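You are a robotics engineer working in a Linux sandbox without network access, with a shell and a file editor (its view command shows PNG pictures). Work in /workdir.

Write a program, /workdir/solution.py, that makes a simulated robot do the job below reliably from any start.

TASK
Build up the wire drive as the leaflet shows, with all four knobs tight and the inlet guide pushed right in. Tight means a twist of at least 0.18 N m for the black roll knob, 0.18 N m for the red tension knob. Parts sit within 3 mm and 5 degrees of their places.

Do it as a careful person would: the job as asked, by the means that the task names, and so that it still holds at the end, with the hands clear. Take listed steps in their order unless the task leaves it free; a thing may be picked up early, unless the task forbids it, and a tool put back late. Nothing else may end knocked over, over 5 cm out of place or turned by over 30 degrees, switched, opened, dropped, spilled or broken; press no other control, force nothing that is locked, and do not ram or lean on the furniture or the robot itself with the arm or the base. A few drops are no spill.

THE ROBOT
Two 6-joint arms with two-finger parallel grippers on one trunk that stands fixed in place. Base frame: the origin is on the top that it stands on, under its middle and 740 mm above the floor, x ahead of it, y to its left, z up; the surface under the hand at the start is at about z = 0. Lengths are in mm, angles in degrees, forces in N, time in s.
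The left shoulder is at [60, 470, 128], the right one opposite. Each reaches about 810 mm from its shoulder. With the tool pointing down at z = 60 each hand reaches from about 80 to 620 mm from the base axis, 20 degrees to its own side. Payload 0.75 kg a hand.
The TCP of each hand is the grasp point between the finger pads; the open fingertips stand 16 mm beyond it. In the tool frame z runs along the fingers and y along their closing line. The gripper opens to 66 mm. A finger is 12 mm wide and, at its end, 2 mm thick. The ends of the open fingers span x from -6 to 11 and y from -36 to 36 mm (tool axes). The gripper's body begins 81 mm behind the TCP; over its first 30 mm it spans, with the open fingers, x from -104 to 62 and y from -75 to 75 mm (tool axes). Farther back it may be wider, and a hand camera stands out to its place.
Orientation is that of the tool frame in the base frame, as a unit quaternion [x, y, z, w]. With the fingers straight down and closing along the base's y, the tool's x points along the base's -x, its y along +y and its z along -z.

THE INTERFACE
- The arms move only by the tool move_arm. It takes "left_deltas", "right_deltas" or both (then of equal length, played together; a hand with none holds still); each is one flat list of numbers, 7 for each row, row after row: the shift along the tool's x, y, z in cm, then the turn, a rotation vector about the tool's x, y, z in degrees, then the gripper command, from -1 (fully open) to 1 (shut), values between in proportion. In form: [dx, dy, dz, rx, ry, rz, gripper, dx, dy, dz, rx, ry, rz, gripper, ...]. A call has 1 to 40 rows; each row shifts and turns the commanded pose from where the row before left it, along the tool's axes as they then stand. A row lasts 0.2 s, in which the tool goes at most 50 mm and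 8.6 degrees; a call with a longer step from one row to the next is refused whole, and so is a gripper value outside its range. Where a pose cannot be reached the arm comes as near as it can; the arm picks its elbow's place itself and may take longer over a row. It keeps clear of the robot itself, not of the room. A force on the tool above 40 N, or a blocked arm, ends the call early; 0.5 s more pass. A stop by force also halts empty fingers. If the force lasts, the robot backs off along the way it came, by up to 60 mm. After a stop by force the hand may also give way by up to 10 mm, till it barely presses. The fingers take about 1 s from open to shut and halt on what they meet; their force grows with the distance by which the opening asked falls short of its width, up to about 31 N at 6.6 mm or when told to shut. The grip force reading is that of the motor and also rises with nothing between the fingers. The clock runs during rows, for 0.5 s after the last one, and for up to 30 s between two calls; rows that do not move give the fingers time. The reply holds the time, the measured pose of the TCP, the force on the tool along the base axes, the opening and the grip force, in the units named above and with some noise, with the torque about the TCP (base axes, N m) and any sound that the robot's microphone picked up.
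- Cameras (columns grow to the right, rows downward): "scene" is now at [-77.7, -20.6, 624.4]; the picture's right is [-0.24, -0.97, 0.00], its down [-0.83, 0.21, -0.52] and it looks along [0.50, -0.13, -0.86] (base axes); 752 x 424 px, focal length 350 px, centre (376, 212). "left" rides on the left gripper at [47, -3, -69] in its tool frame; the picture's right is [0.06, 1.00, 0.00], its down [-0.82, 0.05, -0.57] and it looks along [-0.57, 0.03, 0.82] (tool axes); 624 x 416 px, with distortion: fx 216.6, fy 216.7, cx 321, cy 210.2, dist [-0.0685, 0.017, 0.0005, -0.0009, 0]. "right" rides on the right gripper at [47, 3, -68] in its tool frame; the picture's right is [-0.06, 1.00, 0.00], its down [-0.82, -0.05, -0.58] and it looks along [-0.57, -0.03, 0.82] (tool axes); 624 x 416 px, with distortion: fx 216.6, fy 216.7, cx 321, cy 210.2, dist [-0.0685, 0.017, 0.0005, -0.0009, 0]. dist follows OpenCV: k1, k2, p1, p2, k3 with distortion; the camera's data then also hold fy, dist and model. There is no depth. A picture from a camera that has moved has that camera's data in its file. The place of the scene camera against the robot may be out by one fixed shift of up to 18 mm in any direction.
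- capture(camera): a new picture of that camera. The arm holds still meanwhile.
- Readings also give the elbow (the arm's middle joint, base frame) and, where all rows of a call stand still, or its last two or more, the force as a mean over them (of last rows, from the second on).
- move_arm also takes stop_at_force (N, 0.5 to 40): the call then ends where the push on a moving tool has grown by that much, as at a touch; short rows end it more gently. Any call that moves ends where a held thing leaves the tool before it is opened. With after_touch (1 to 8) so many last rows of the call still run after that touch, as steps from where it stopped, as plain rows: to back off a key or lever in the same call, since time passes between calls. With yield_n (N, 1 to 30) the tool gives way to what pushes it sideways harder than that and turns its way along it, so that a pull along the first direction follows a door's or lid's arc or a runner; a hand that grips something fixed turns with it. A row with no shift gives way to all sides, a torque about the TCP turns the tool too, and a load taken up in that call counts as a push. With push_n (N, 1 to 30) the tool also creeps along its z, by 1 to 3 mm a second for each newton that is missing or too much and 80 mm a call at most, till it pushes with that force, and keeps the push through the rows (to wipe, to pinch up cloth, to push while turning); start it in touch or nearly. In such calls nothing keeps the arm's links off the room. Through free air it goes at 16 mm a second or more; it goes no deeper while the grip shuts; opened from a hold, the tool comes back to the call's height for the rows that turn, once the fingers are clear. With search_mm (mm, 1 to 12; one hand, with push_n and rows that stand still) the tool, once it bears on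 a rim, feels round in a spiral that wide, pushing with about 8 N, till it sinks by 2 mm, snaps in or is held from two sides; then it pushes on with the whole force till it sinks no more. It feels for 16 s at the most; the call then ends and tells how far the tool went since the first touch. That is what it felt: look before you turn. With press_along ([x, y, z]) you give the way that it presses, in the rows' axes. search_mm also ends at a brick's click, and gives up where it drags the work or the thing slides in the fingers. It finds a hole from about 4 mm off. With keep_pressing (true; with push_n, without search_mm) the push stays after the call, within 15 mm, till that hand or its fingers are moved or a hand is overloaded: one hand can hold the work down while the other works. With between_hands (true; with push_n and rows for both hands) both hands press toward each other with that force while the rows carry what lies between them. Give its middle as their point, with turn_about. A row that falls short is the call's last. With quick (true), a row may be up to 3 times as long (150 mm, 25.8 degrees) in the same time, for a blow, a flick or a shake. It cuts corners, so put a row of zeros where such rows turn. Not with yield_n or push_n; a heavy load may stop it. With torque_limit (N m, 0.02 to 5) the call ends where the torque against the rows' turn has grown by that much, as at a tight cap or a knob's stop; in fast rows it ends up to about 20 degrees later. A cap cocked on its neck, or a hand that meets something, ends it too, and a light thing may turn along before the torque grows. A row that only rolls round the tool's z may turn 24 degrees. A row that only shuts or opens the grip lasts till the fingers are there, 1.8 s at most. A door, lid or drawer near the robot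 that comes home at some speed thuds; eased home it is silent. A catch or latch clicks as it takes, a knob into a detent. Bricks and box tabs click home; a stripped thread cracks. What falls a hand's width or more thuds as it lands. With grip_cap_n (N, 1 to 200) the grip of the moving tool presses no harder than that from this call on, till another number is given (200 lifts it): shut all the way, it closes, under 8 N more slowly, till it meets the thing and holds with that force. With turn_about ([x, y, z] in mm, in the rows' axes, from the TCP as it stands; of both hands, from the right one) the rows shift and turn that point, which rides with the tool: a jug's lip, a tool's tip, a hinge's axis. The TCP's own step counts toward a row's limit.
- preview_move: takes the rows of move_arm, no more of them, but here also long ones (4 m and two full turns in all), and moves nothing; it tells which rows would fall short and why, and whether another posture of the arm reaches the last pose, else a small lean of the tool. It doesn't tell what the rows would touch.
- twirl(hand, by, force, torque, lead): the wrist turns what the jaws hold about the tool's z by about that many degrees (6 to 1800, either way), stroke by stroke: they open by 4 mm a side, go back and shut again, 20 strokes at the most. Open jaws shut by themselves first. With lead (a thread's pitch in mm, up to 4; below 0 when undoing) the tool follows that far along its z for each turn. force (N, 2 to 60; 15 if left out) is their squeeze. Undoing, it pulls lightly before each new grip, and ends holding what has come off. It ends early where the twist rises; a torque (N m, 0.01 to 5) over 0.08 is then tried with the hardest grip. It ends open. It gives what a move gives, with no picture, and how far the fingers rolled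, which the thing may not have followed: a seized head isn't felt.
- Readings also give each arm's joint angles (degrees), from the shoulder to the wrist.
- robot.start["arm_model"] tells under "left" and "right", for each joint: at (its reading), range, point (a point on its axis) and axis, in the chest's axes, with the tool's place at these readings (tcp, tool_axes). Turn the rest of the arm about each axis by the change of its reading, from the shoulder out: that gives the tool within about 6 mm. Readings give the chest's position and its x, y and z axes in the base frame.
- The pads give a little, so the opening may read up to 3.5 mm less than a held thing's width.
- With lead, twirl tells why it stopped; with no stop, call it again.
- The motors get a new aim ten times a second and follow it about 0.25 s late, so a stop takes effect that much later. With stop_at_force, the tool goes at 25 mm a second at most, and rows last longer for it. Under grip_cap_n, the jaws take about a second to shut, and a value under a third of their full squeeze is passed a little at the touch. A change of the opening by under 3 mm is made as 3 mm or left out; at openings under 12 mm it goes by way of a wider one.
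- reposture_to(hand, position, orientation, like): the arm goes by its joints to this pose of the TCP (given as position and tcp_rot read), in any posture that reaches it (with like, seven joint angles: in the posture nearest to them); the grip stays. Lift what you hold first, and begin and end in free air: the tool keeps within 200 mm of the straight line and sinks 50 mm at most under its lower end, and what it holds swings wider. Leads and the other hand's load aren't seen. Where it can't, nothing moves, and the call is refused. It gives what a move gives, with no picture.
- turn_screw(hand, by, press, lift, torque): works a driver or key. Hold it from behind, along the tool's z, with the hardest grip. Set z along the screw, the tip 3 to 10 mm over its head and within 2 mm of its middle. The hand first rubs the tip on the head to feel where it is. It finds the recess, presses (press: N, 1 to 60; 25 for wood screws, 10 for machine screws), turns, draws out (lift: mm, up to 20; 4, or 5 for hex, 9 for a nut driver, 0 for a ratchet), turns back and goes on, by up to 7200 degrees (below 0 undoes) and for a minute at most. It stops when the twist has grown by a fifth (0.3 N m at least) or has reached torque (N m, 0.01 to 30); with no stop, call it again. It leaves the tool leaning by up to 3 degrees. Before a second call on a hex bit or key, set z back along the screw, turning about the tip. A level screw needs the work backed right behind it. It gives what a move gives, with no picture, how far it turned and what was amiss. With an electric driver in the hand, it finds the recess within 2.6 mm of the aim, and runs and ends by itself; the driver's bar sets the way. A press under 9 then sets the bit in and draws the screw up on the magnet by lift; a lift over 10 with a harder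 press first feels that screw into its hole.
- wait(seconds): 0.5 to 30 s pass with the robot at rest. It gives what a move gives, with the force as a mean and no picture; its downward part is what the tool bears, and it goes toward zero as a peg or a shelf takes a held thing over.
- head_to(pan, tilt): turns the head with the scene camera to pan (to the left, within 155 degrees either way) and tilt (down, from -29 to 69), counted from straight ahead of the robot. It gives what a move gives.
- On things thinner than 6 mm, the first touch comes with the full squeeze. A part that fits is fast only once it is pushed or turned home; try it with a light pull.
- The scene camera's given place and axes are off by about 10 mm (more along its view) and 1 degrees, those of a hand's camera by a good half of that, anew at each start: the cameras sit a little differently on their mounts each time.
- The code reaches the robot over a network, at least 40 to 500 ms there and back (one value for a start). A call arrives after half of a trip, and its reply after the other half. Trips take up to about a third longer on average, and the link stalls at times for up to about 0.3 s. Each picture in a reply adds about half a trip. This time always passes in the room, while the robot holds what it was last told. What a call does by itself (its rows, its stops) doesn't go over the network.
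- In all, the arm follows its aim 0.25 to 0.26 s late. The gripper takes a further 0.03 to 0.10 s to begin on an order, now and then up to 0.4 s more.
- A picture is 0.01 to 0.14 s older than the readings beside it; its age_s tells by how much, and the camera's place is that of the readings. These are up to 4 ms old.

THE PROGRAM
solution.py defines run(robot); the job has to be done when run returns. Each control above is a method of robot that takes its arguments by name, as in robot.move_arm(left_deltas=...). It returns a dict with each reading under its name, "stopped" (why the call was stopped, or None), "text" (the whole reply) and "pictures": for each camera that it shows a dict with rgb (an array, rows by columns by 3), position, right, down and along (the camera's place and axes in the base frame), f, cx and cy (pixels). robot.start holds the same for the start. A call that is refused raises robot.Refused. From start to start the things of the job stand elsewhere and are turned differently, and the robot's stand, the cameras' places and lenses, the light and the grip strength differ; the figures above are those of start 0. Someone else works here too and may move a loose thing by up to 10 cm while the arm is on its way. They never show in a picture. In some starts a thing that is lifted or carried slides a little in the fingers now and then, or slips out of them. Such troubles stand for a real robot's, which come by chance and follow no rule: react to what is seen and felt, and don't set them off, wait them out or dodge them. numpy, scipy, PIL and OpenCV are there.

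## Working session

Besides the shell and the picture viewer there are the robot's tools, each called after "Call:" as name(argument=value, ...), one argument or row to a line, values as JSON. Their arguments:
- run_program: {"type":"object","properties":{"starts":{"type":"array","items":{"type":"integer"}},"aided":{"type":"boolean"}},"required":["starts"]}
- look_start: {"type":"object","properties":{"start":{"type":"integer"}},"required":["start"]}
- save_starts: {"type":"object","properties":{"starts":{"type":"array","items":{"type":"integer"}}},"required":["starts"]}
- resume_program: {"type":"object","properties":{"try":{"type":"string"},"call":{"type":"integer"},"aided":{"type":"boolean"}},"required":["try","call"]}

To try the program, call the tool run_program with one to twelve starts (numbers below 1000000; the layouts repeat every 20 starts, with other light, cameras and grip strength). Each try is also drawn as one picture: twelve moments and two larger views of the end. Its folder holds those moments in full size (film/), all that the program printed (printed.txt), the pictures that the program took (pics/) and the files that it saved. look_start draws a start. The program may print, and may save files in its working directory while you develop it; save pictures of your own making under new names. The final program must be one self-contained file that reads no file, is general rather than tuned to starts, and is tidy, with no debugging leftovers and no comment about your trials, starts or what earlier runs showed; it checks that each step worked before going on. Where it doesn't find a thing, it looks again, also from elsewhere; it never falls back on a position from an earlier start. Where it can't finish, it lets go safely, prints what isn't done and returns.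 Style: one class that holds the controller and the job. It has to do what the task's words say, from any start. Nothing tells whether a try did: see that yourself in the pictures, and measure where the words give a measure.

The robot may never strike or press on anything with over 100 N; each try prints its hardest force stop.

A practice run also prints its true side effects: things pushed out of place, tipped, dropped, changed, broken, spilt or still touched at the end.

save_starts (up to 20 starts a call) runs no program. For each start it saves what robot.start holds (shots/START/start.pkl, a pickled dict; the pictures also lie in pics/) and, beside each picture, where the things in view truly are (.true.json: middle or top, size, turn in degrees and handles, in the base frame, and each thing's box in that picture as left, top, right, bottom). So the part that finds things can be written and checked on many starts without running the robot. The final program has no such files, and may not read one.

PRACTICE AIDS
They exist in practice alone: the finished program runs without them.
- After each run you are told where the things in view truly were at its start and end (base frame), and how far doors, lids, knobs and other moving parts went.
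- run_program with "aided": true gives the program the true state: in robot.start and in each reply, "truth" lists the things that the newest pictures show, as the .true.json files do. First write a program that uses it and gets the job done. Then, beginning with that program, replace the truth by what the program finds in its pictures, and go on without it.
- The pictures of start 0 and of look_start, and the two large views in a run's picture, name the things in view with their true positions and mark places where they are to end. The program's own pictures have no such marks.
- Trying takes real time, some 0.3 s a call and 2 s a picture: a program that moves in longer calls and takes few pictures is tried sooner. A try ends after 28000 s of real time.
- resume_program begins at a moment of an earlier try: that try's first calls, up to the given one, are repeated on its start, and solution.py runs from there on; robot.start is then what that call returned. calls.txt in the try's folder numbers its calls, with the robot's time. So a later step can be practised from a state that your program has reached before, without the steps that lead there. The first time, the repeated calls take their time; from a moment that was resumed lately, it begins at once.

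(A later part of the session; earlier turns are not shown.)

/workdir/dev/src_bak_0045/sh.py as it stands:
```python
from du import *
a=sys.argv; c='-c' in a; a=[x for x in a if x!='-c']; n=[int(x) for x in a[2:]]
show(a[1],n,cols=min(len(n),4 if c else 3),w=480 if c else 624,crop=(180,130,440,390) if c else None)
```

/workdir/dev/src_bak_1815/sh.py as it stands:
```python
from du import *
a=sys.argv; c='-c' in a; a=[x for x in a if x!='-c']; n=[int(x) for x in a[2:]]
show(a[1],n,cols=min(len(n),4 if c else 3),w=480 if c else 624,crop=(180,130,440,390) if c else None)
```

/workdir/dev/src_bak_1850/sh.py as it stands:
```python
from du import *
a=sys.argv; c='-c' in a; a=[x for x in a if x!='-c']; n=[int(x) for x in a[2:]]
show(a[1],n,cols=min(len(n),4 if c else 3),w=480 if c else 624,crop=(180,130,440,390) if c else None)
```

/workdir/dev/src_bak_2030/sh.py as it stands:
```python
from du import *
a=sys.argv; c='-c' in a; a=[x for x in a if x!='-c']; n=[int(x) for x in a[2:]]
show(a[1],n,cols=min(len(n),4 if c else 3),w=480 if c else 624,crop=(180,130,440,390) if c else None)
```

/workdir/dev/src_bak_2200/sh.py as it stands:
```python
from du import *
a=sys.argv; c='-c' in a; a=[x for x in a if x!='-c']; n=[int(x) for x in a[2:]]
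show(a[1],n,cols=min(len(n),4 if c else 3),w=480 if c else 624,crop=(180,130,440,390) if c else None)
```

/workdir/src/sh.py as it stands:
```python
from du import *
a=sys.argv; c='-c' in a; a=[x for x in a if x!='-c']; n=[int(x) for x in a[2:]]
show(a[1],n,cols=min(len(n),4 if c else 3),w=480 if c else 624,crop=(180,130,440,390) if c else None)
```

View /workdir/runs/042_start238/film.png

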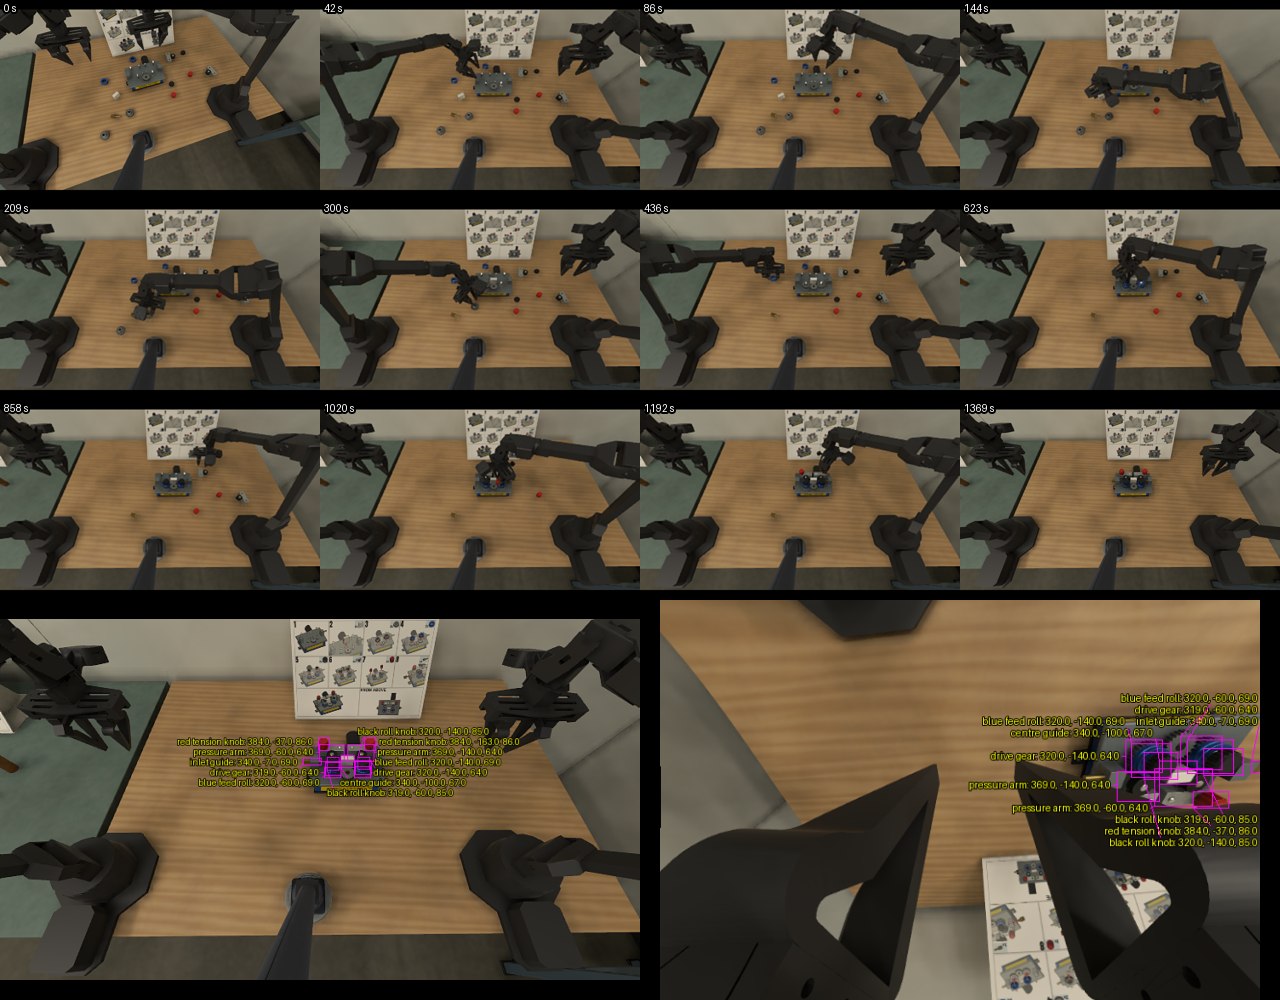

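```bash
cd /workdir/src; python sh.py 042_start238 249 257 263 269 277 295 303 313 316; ls ../runs/042_start247/pics | grep png | tr '\n' ' '
```

```text
000_left.png 000_right.png 000_scene.png 006_scene.png 008_left.png 010_left.png 015_left.png 019_left.png 022_left.png 027_left.png 031_left.png 035_left.png 039_left.png 043_left.png 048_right.png 050_right.png 054_right.png 058_right.png 062_right.png 065_right.png 069_right.png 072_right.png 077_right.png 081_right.png 085_right.png 088_scene.png 096_right.png 112_right.png 117_right.png 119_right.png 127_right.png 134_right.png 143_left.png 154_left.png 158_left.png 160_left.png 162_left.png 170_left.png 179_right.png 192_right.png 195_right.png 197_right.png 202_right.png 206_right.png 214_right.png 220_right.png 229_right.png 232_right.png 234_right.png 238_right.png 245_right.png 251_right.png 259_right.png 262_right.png 264_right.png 274_right.png 282_right.png 288_right.png 303_right.png 309_right.png 318_right.png 322_right.png 325_right.png 332_right.png 338_right.png 345_right.png 352_right.png 360_right.png 365_right.png 376_right.png 394_right.png 404_right.png 410_right.png 417_right.png 427_right.png 431_right.png 433_right.png 438_right.png 444_right.png 449_right.png 454_right.png 460_right.png 469_right.png 474_right.png 494_right.png 503_right.png 506_right.png 508_right.png 514_right.png 521_right.png 528_right.png 539_right.png 545_right.png 551_right.png 562_right.png 565_right.png 567_right.png 570_right.png 577_right.png 585_right.png 594_right.png 598_right.png 600_right.png 605_right.png 612_right.png 617_right.png 624_right.png 631_right.png 643_right.png 650_right.png 665_right.png 677_right.png 683_right.png 689_right.png 696_right.png 700_right.png 702_right.png 705_right.png 712_right.png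 717_right.png 722_right.png 727_right.png 734_right.png 744_right.png 765_left.png 775_left.png 778_left.png 780_left.png 789_left.png 791_left.png 805_left.png Traceback (most recent call last):
  File "/workdir/src/sh.py", line 3, in <module>
    show(a[1],n,cols=min(len(n),4 if c else 3),w=480 if c else 624,crop=(180,130,440,390) if c else None)
    ~~~~^^^^^^^^^^^^^^^^^^^^^^^^^^^^^^^^^^^^^^^^^^^^^^^^^^^^^^^^^^^^^^^^^^^^^^^^^^^^^^^^^^^^^^^^^^^^^^^^^
  File "/workdir/src/du.py", line 12, in show
    P=picd(run); ims=[]
  File "/workdir/src/du.py", line 10, in picd
    def picd(run): return {e['no']:e for e in load(run) if e['kind']=='pic'}
                                              ~~~~^^^^^
  File "/workdir/src/du.py", line 6, in load
    L=pickle.load(open(f'/workdir/runs/{run}/log.pkl','rb'))
                  ~~~~^^^^^^^^^^^^^^^^^^^^^^^^^^^^^^^^^^^^^
FileNotFoundError: [Errno 2] No such file or directory: '/workdir/runs/042_start238/log.pkl'
```

View /workdir/v/a.png

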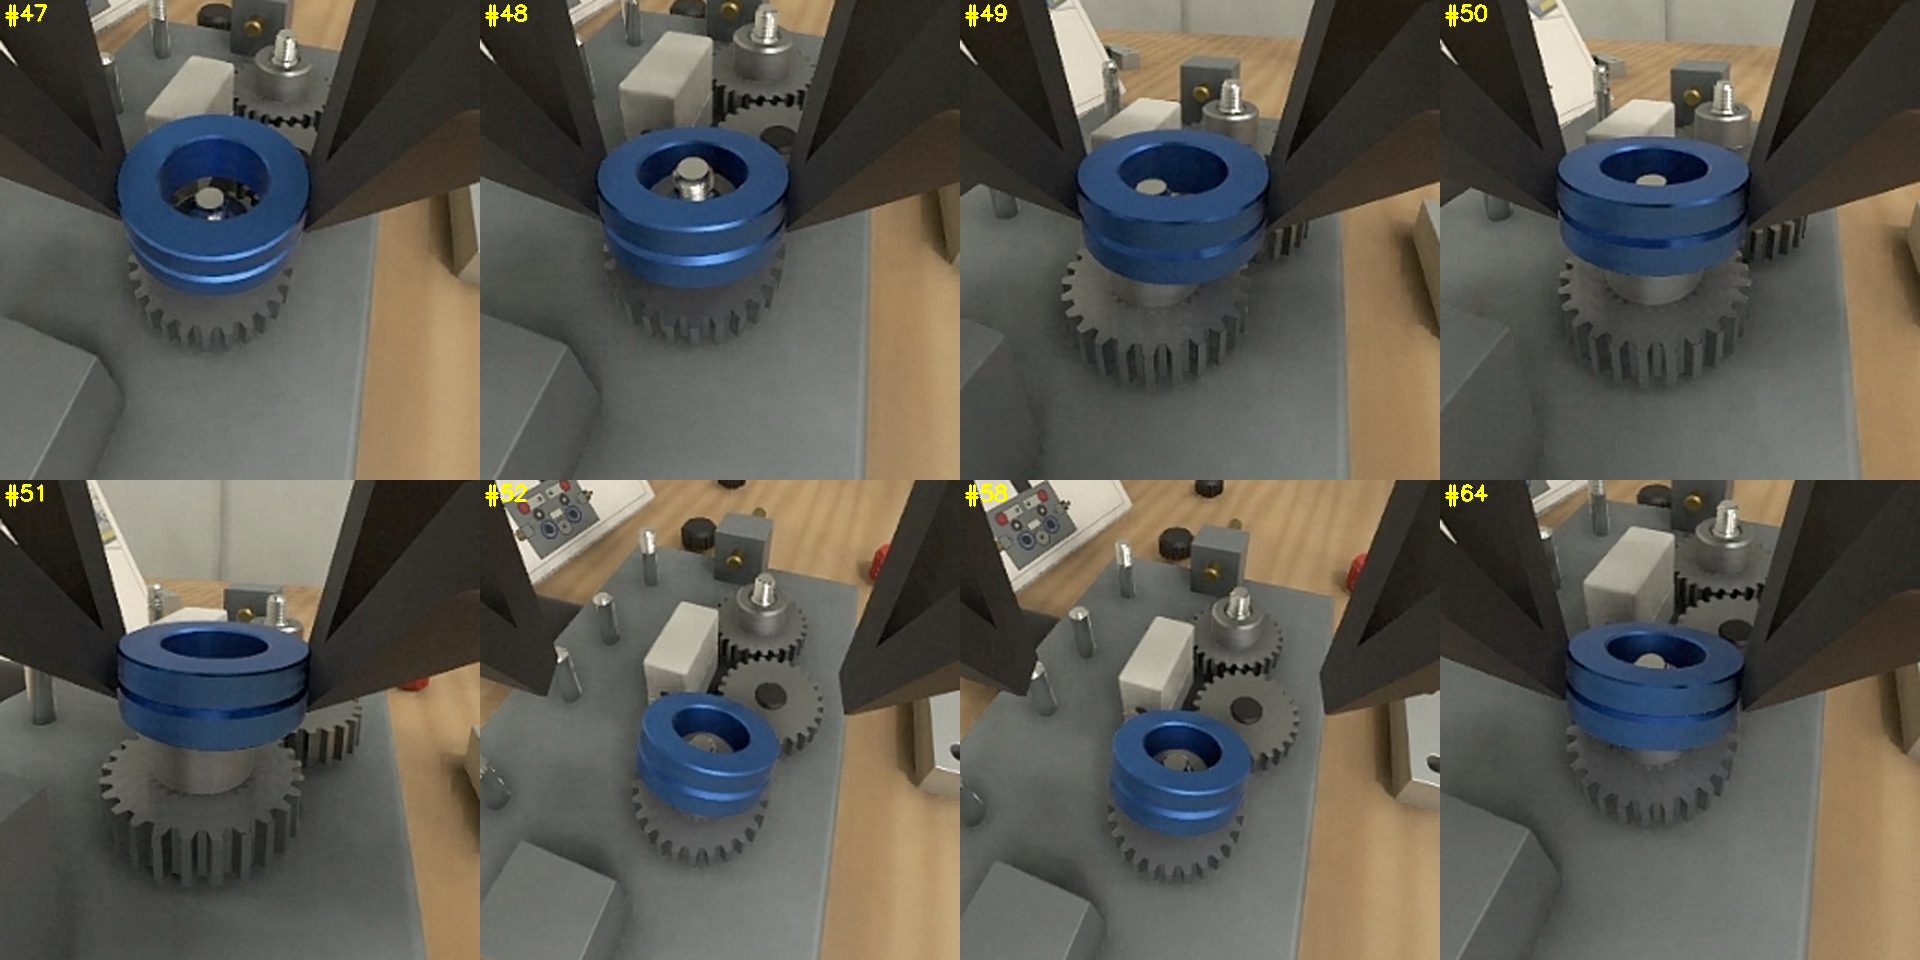

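```bash
cd /workdir; cat > /workdir/dev/mont.py <<'E'
import sys,glob,cv2,numpy as np
run,out=sys.argv[1:3]; ims=[]
for n in sys.argv[3:]:
    f=glob.glob(f'/workdir/runs/{run}/pics/{int(n):03d}_*.png')[0]
    im=cv2.resize(cv2.imread(f),(480,320)); cv2.putText(im,f.split('/')[-1],(5,20),0,0.6,(0,255,255),2); ims.append(im)
while len(ims)%4: ims.append(ims[0]*0)
cv2.imwrite(out,np.vstack([np.hstack(ims[i:i+4]) for i in range(0,len(ims),4)]))
E
python dev/mont.py 042_start238 v/m238.png 249 257 263 269 277 295 303 313; python dev/mont.py 042_start247 v/m247.png 309 318 322 325 332 338 345 352 360 365 376 394
```

```text
(no output)
```

View /workdir/v/m238.png

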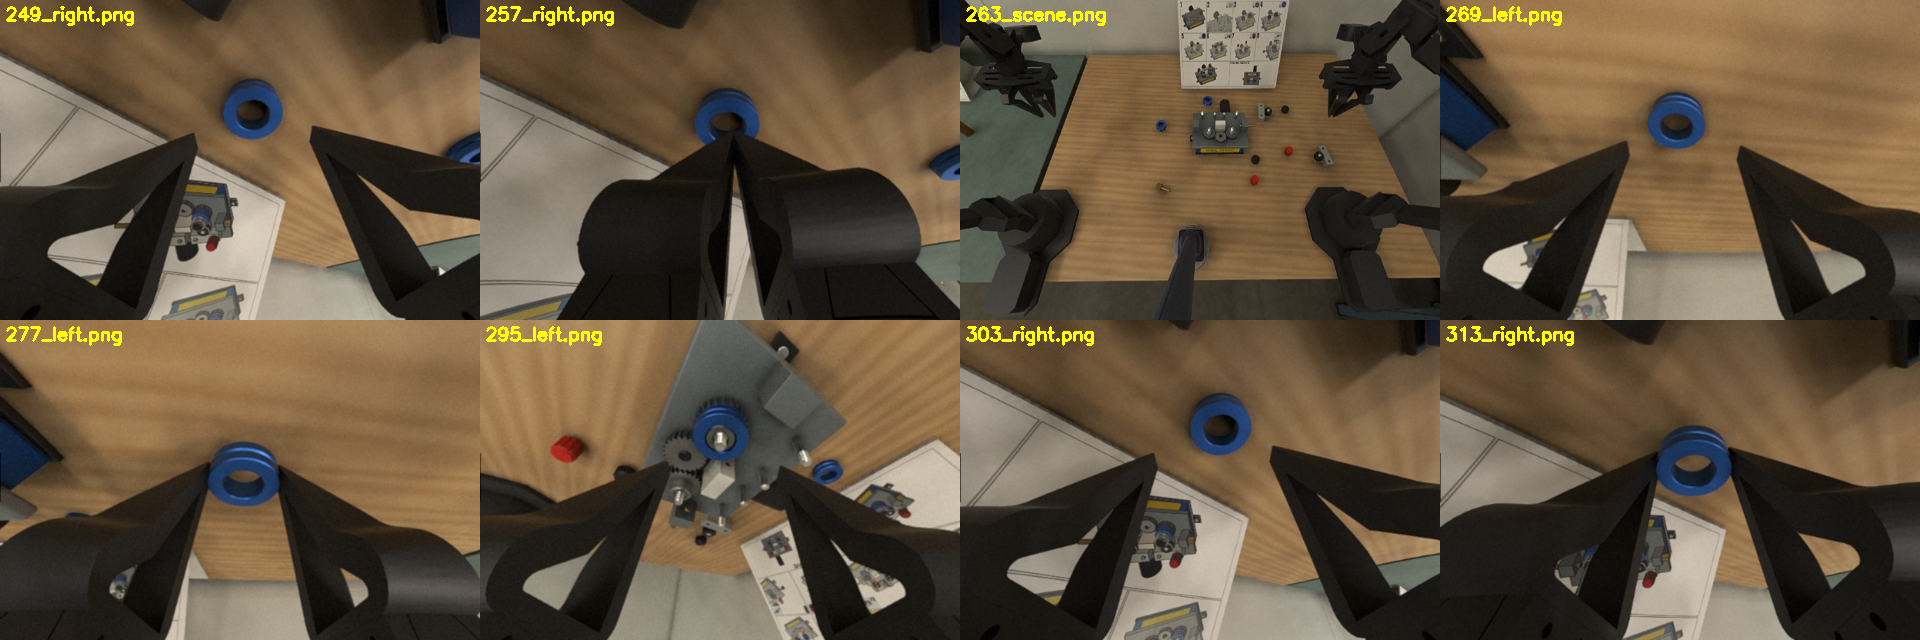

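View /workdir/v/m247.png

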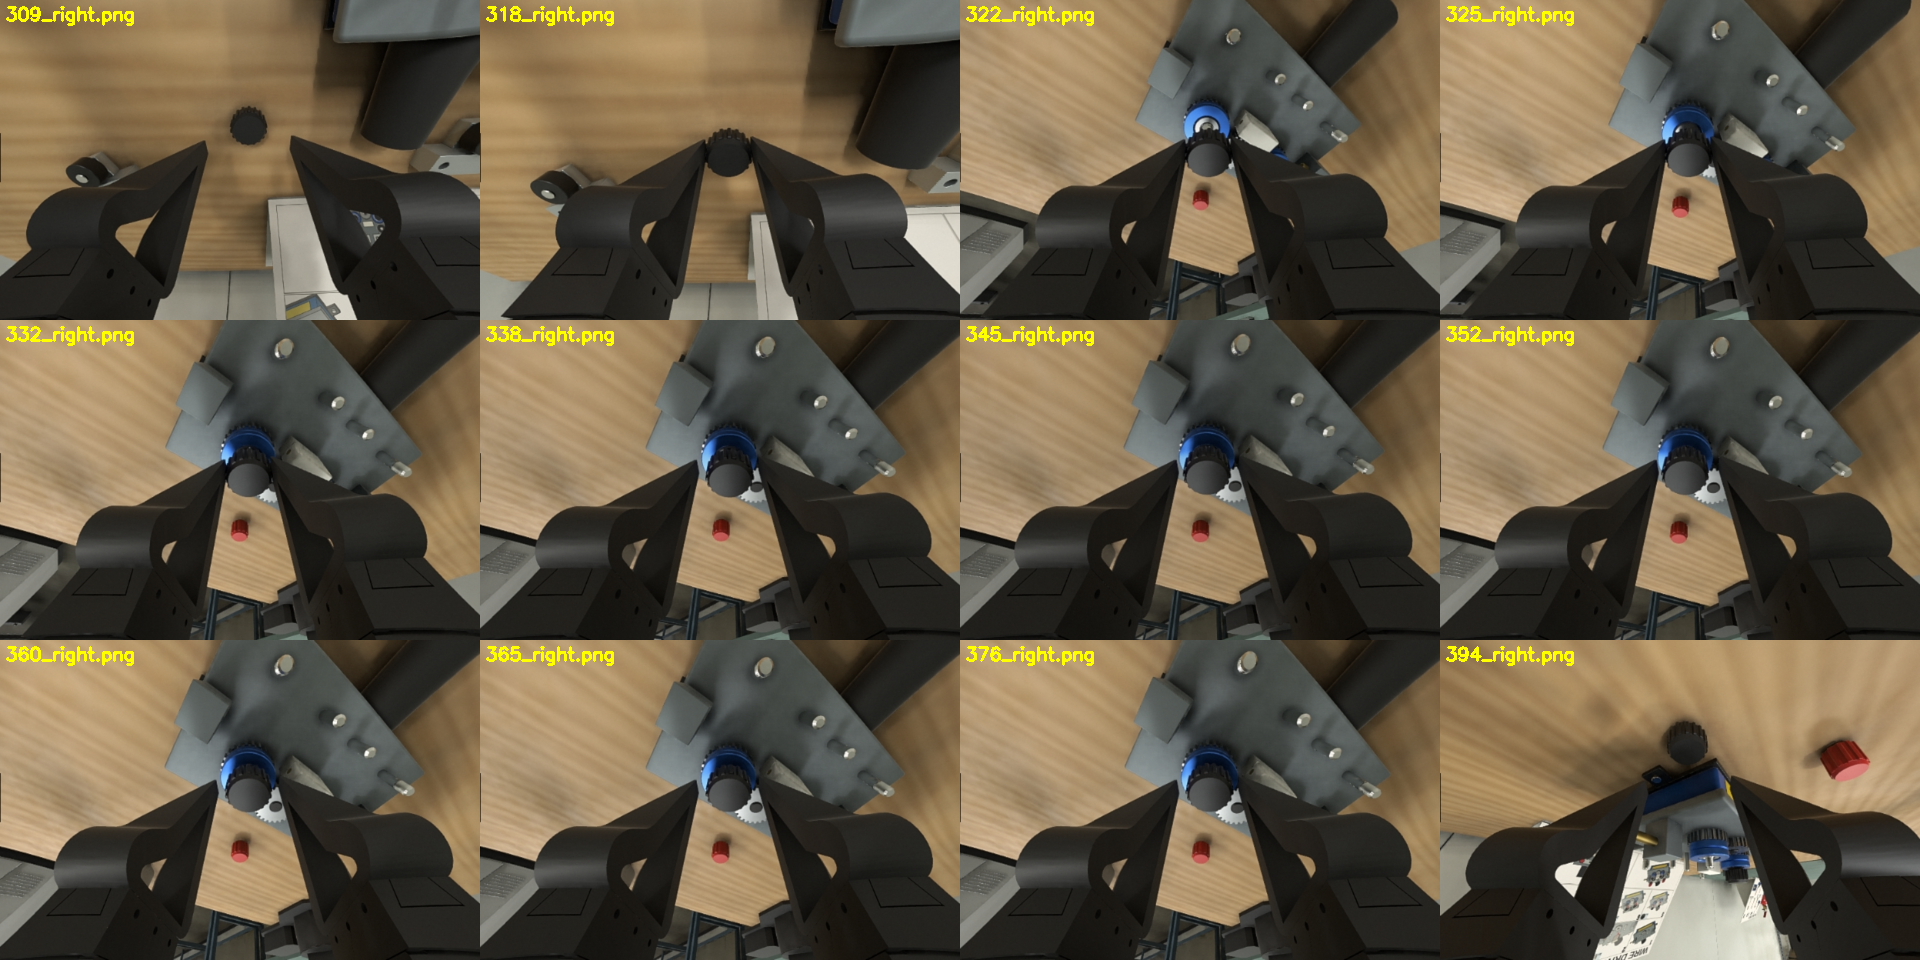

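```bash
cd /workdir; python dev/mont.py 042_start247 v/m247b.png 394 404 410 417 427 431 438 474
```

```text
(no output)
```

View /workdir/v/m247b.png

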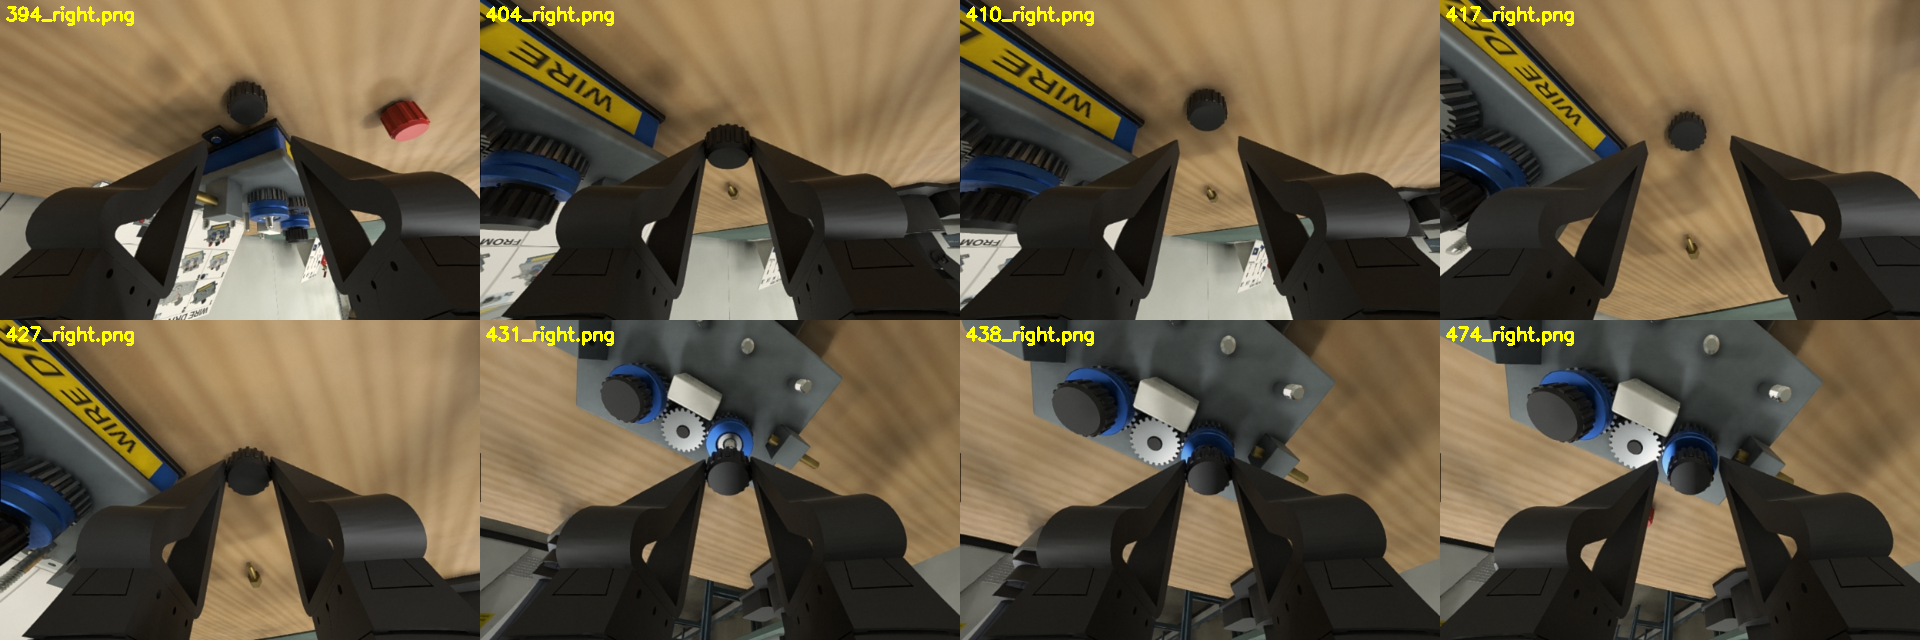

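```bash
cd /workdir; python dev/mont.py 042_start247 v/m247c.png 282 288 303 309; cmp solution.py runs/042_start247/solution.py && echo "solution.py is the file that was run"
```

```text
solution.py is the file that was run
```

View /workdir/v/m247c.png

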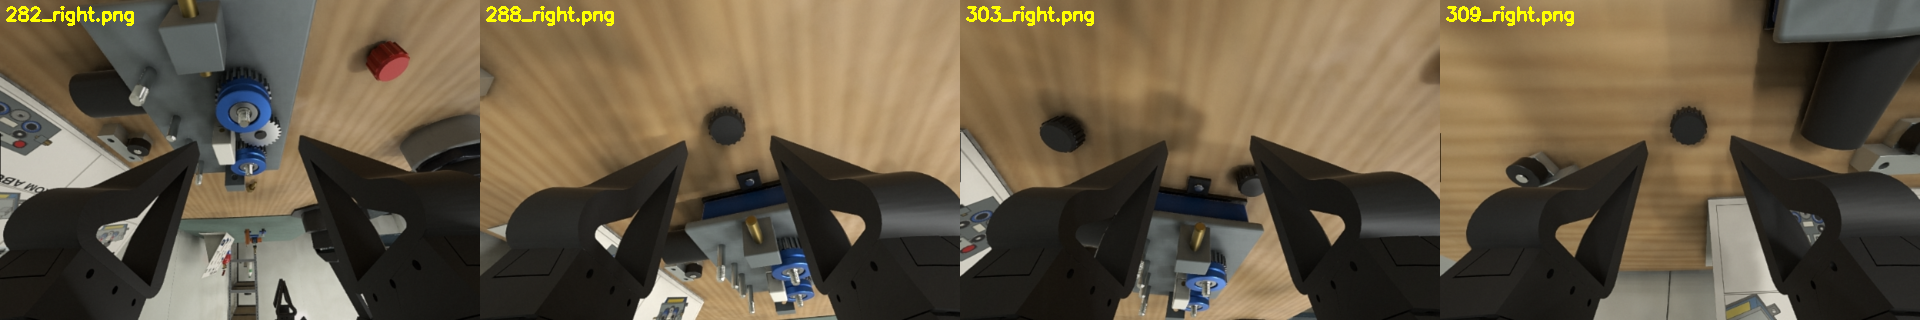

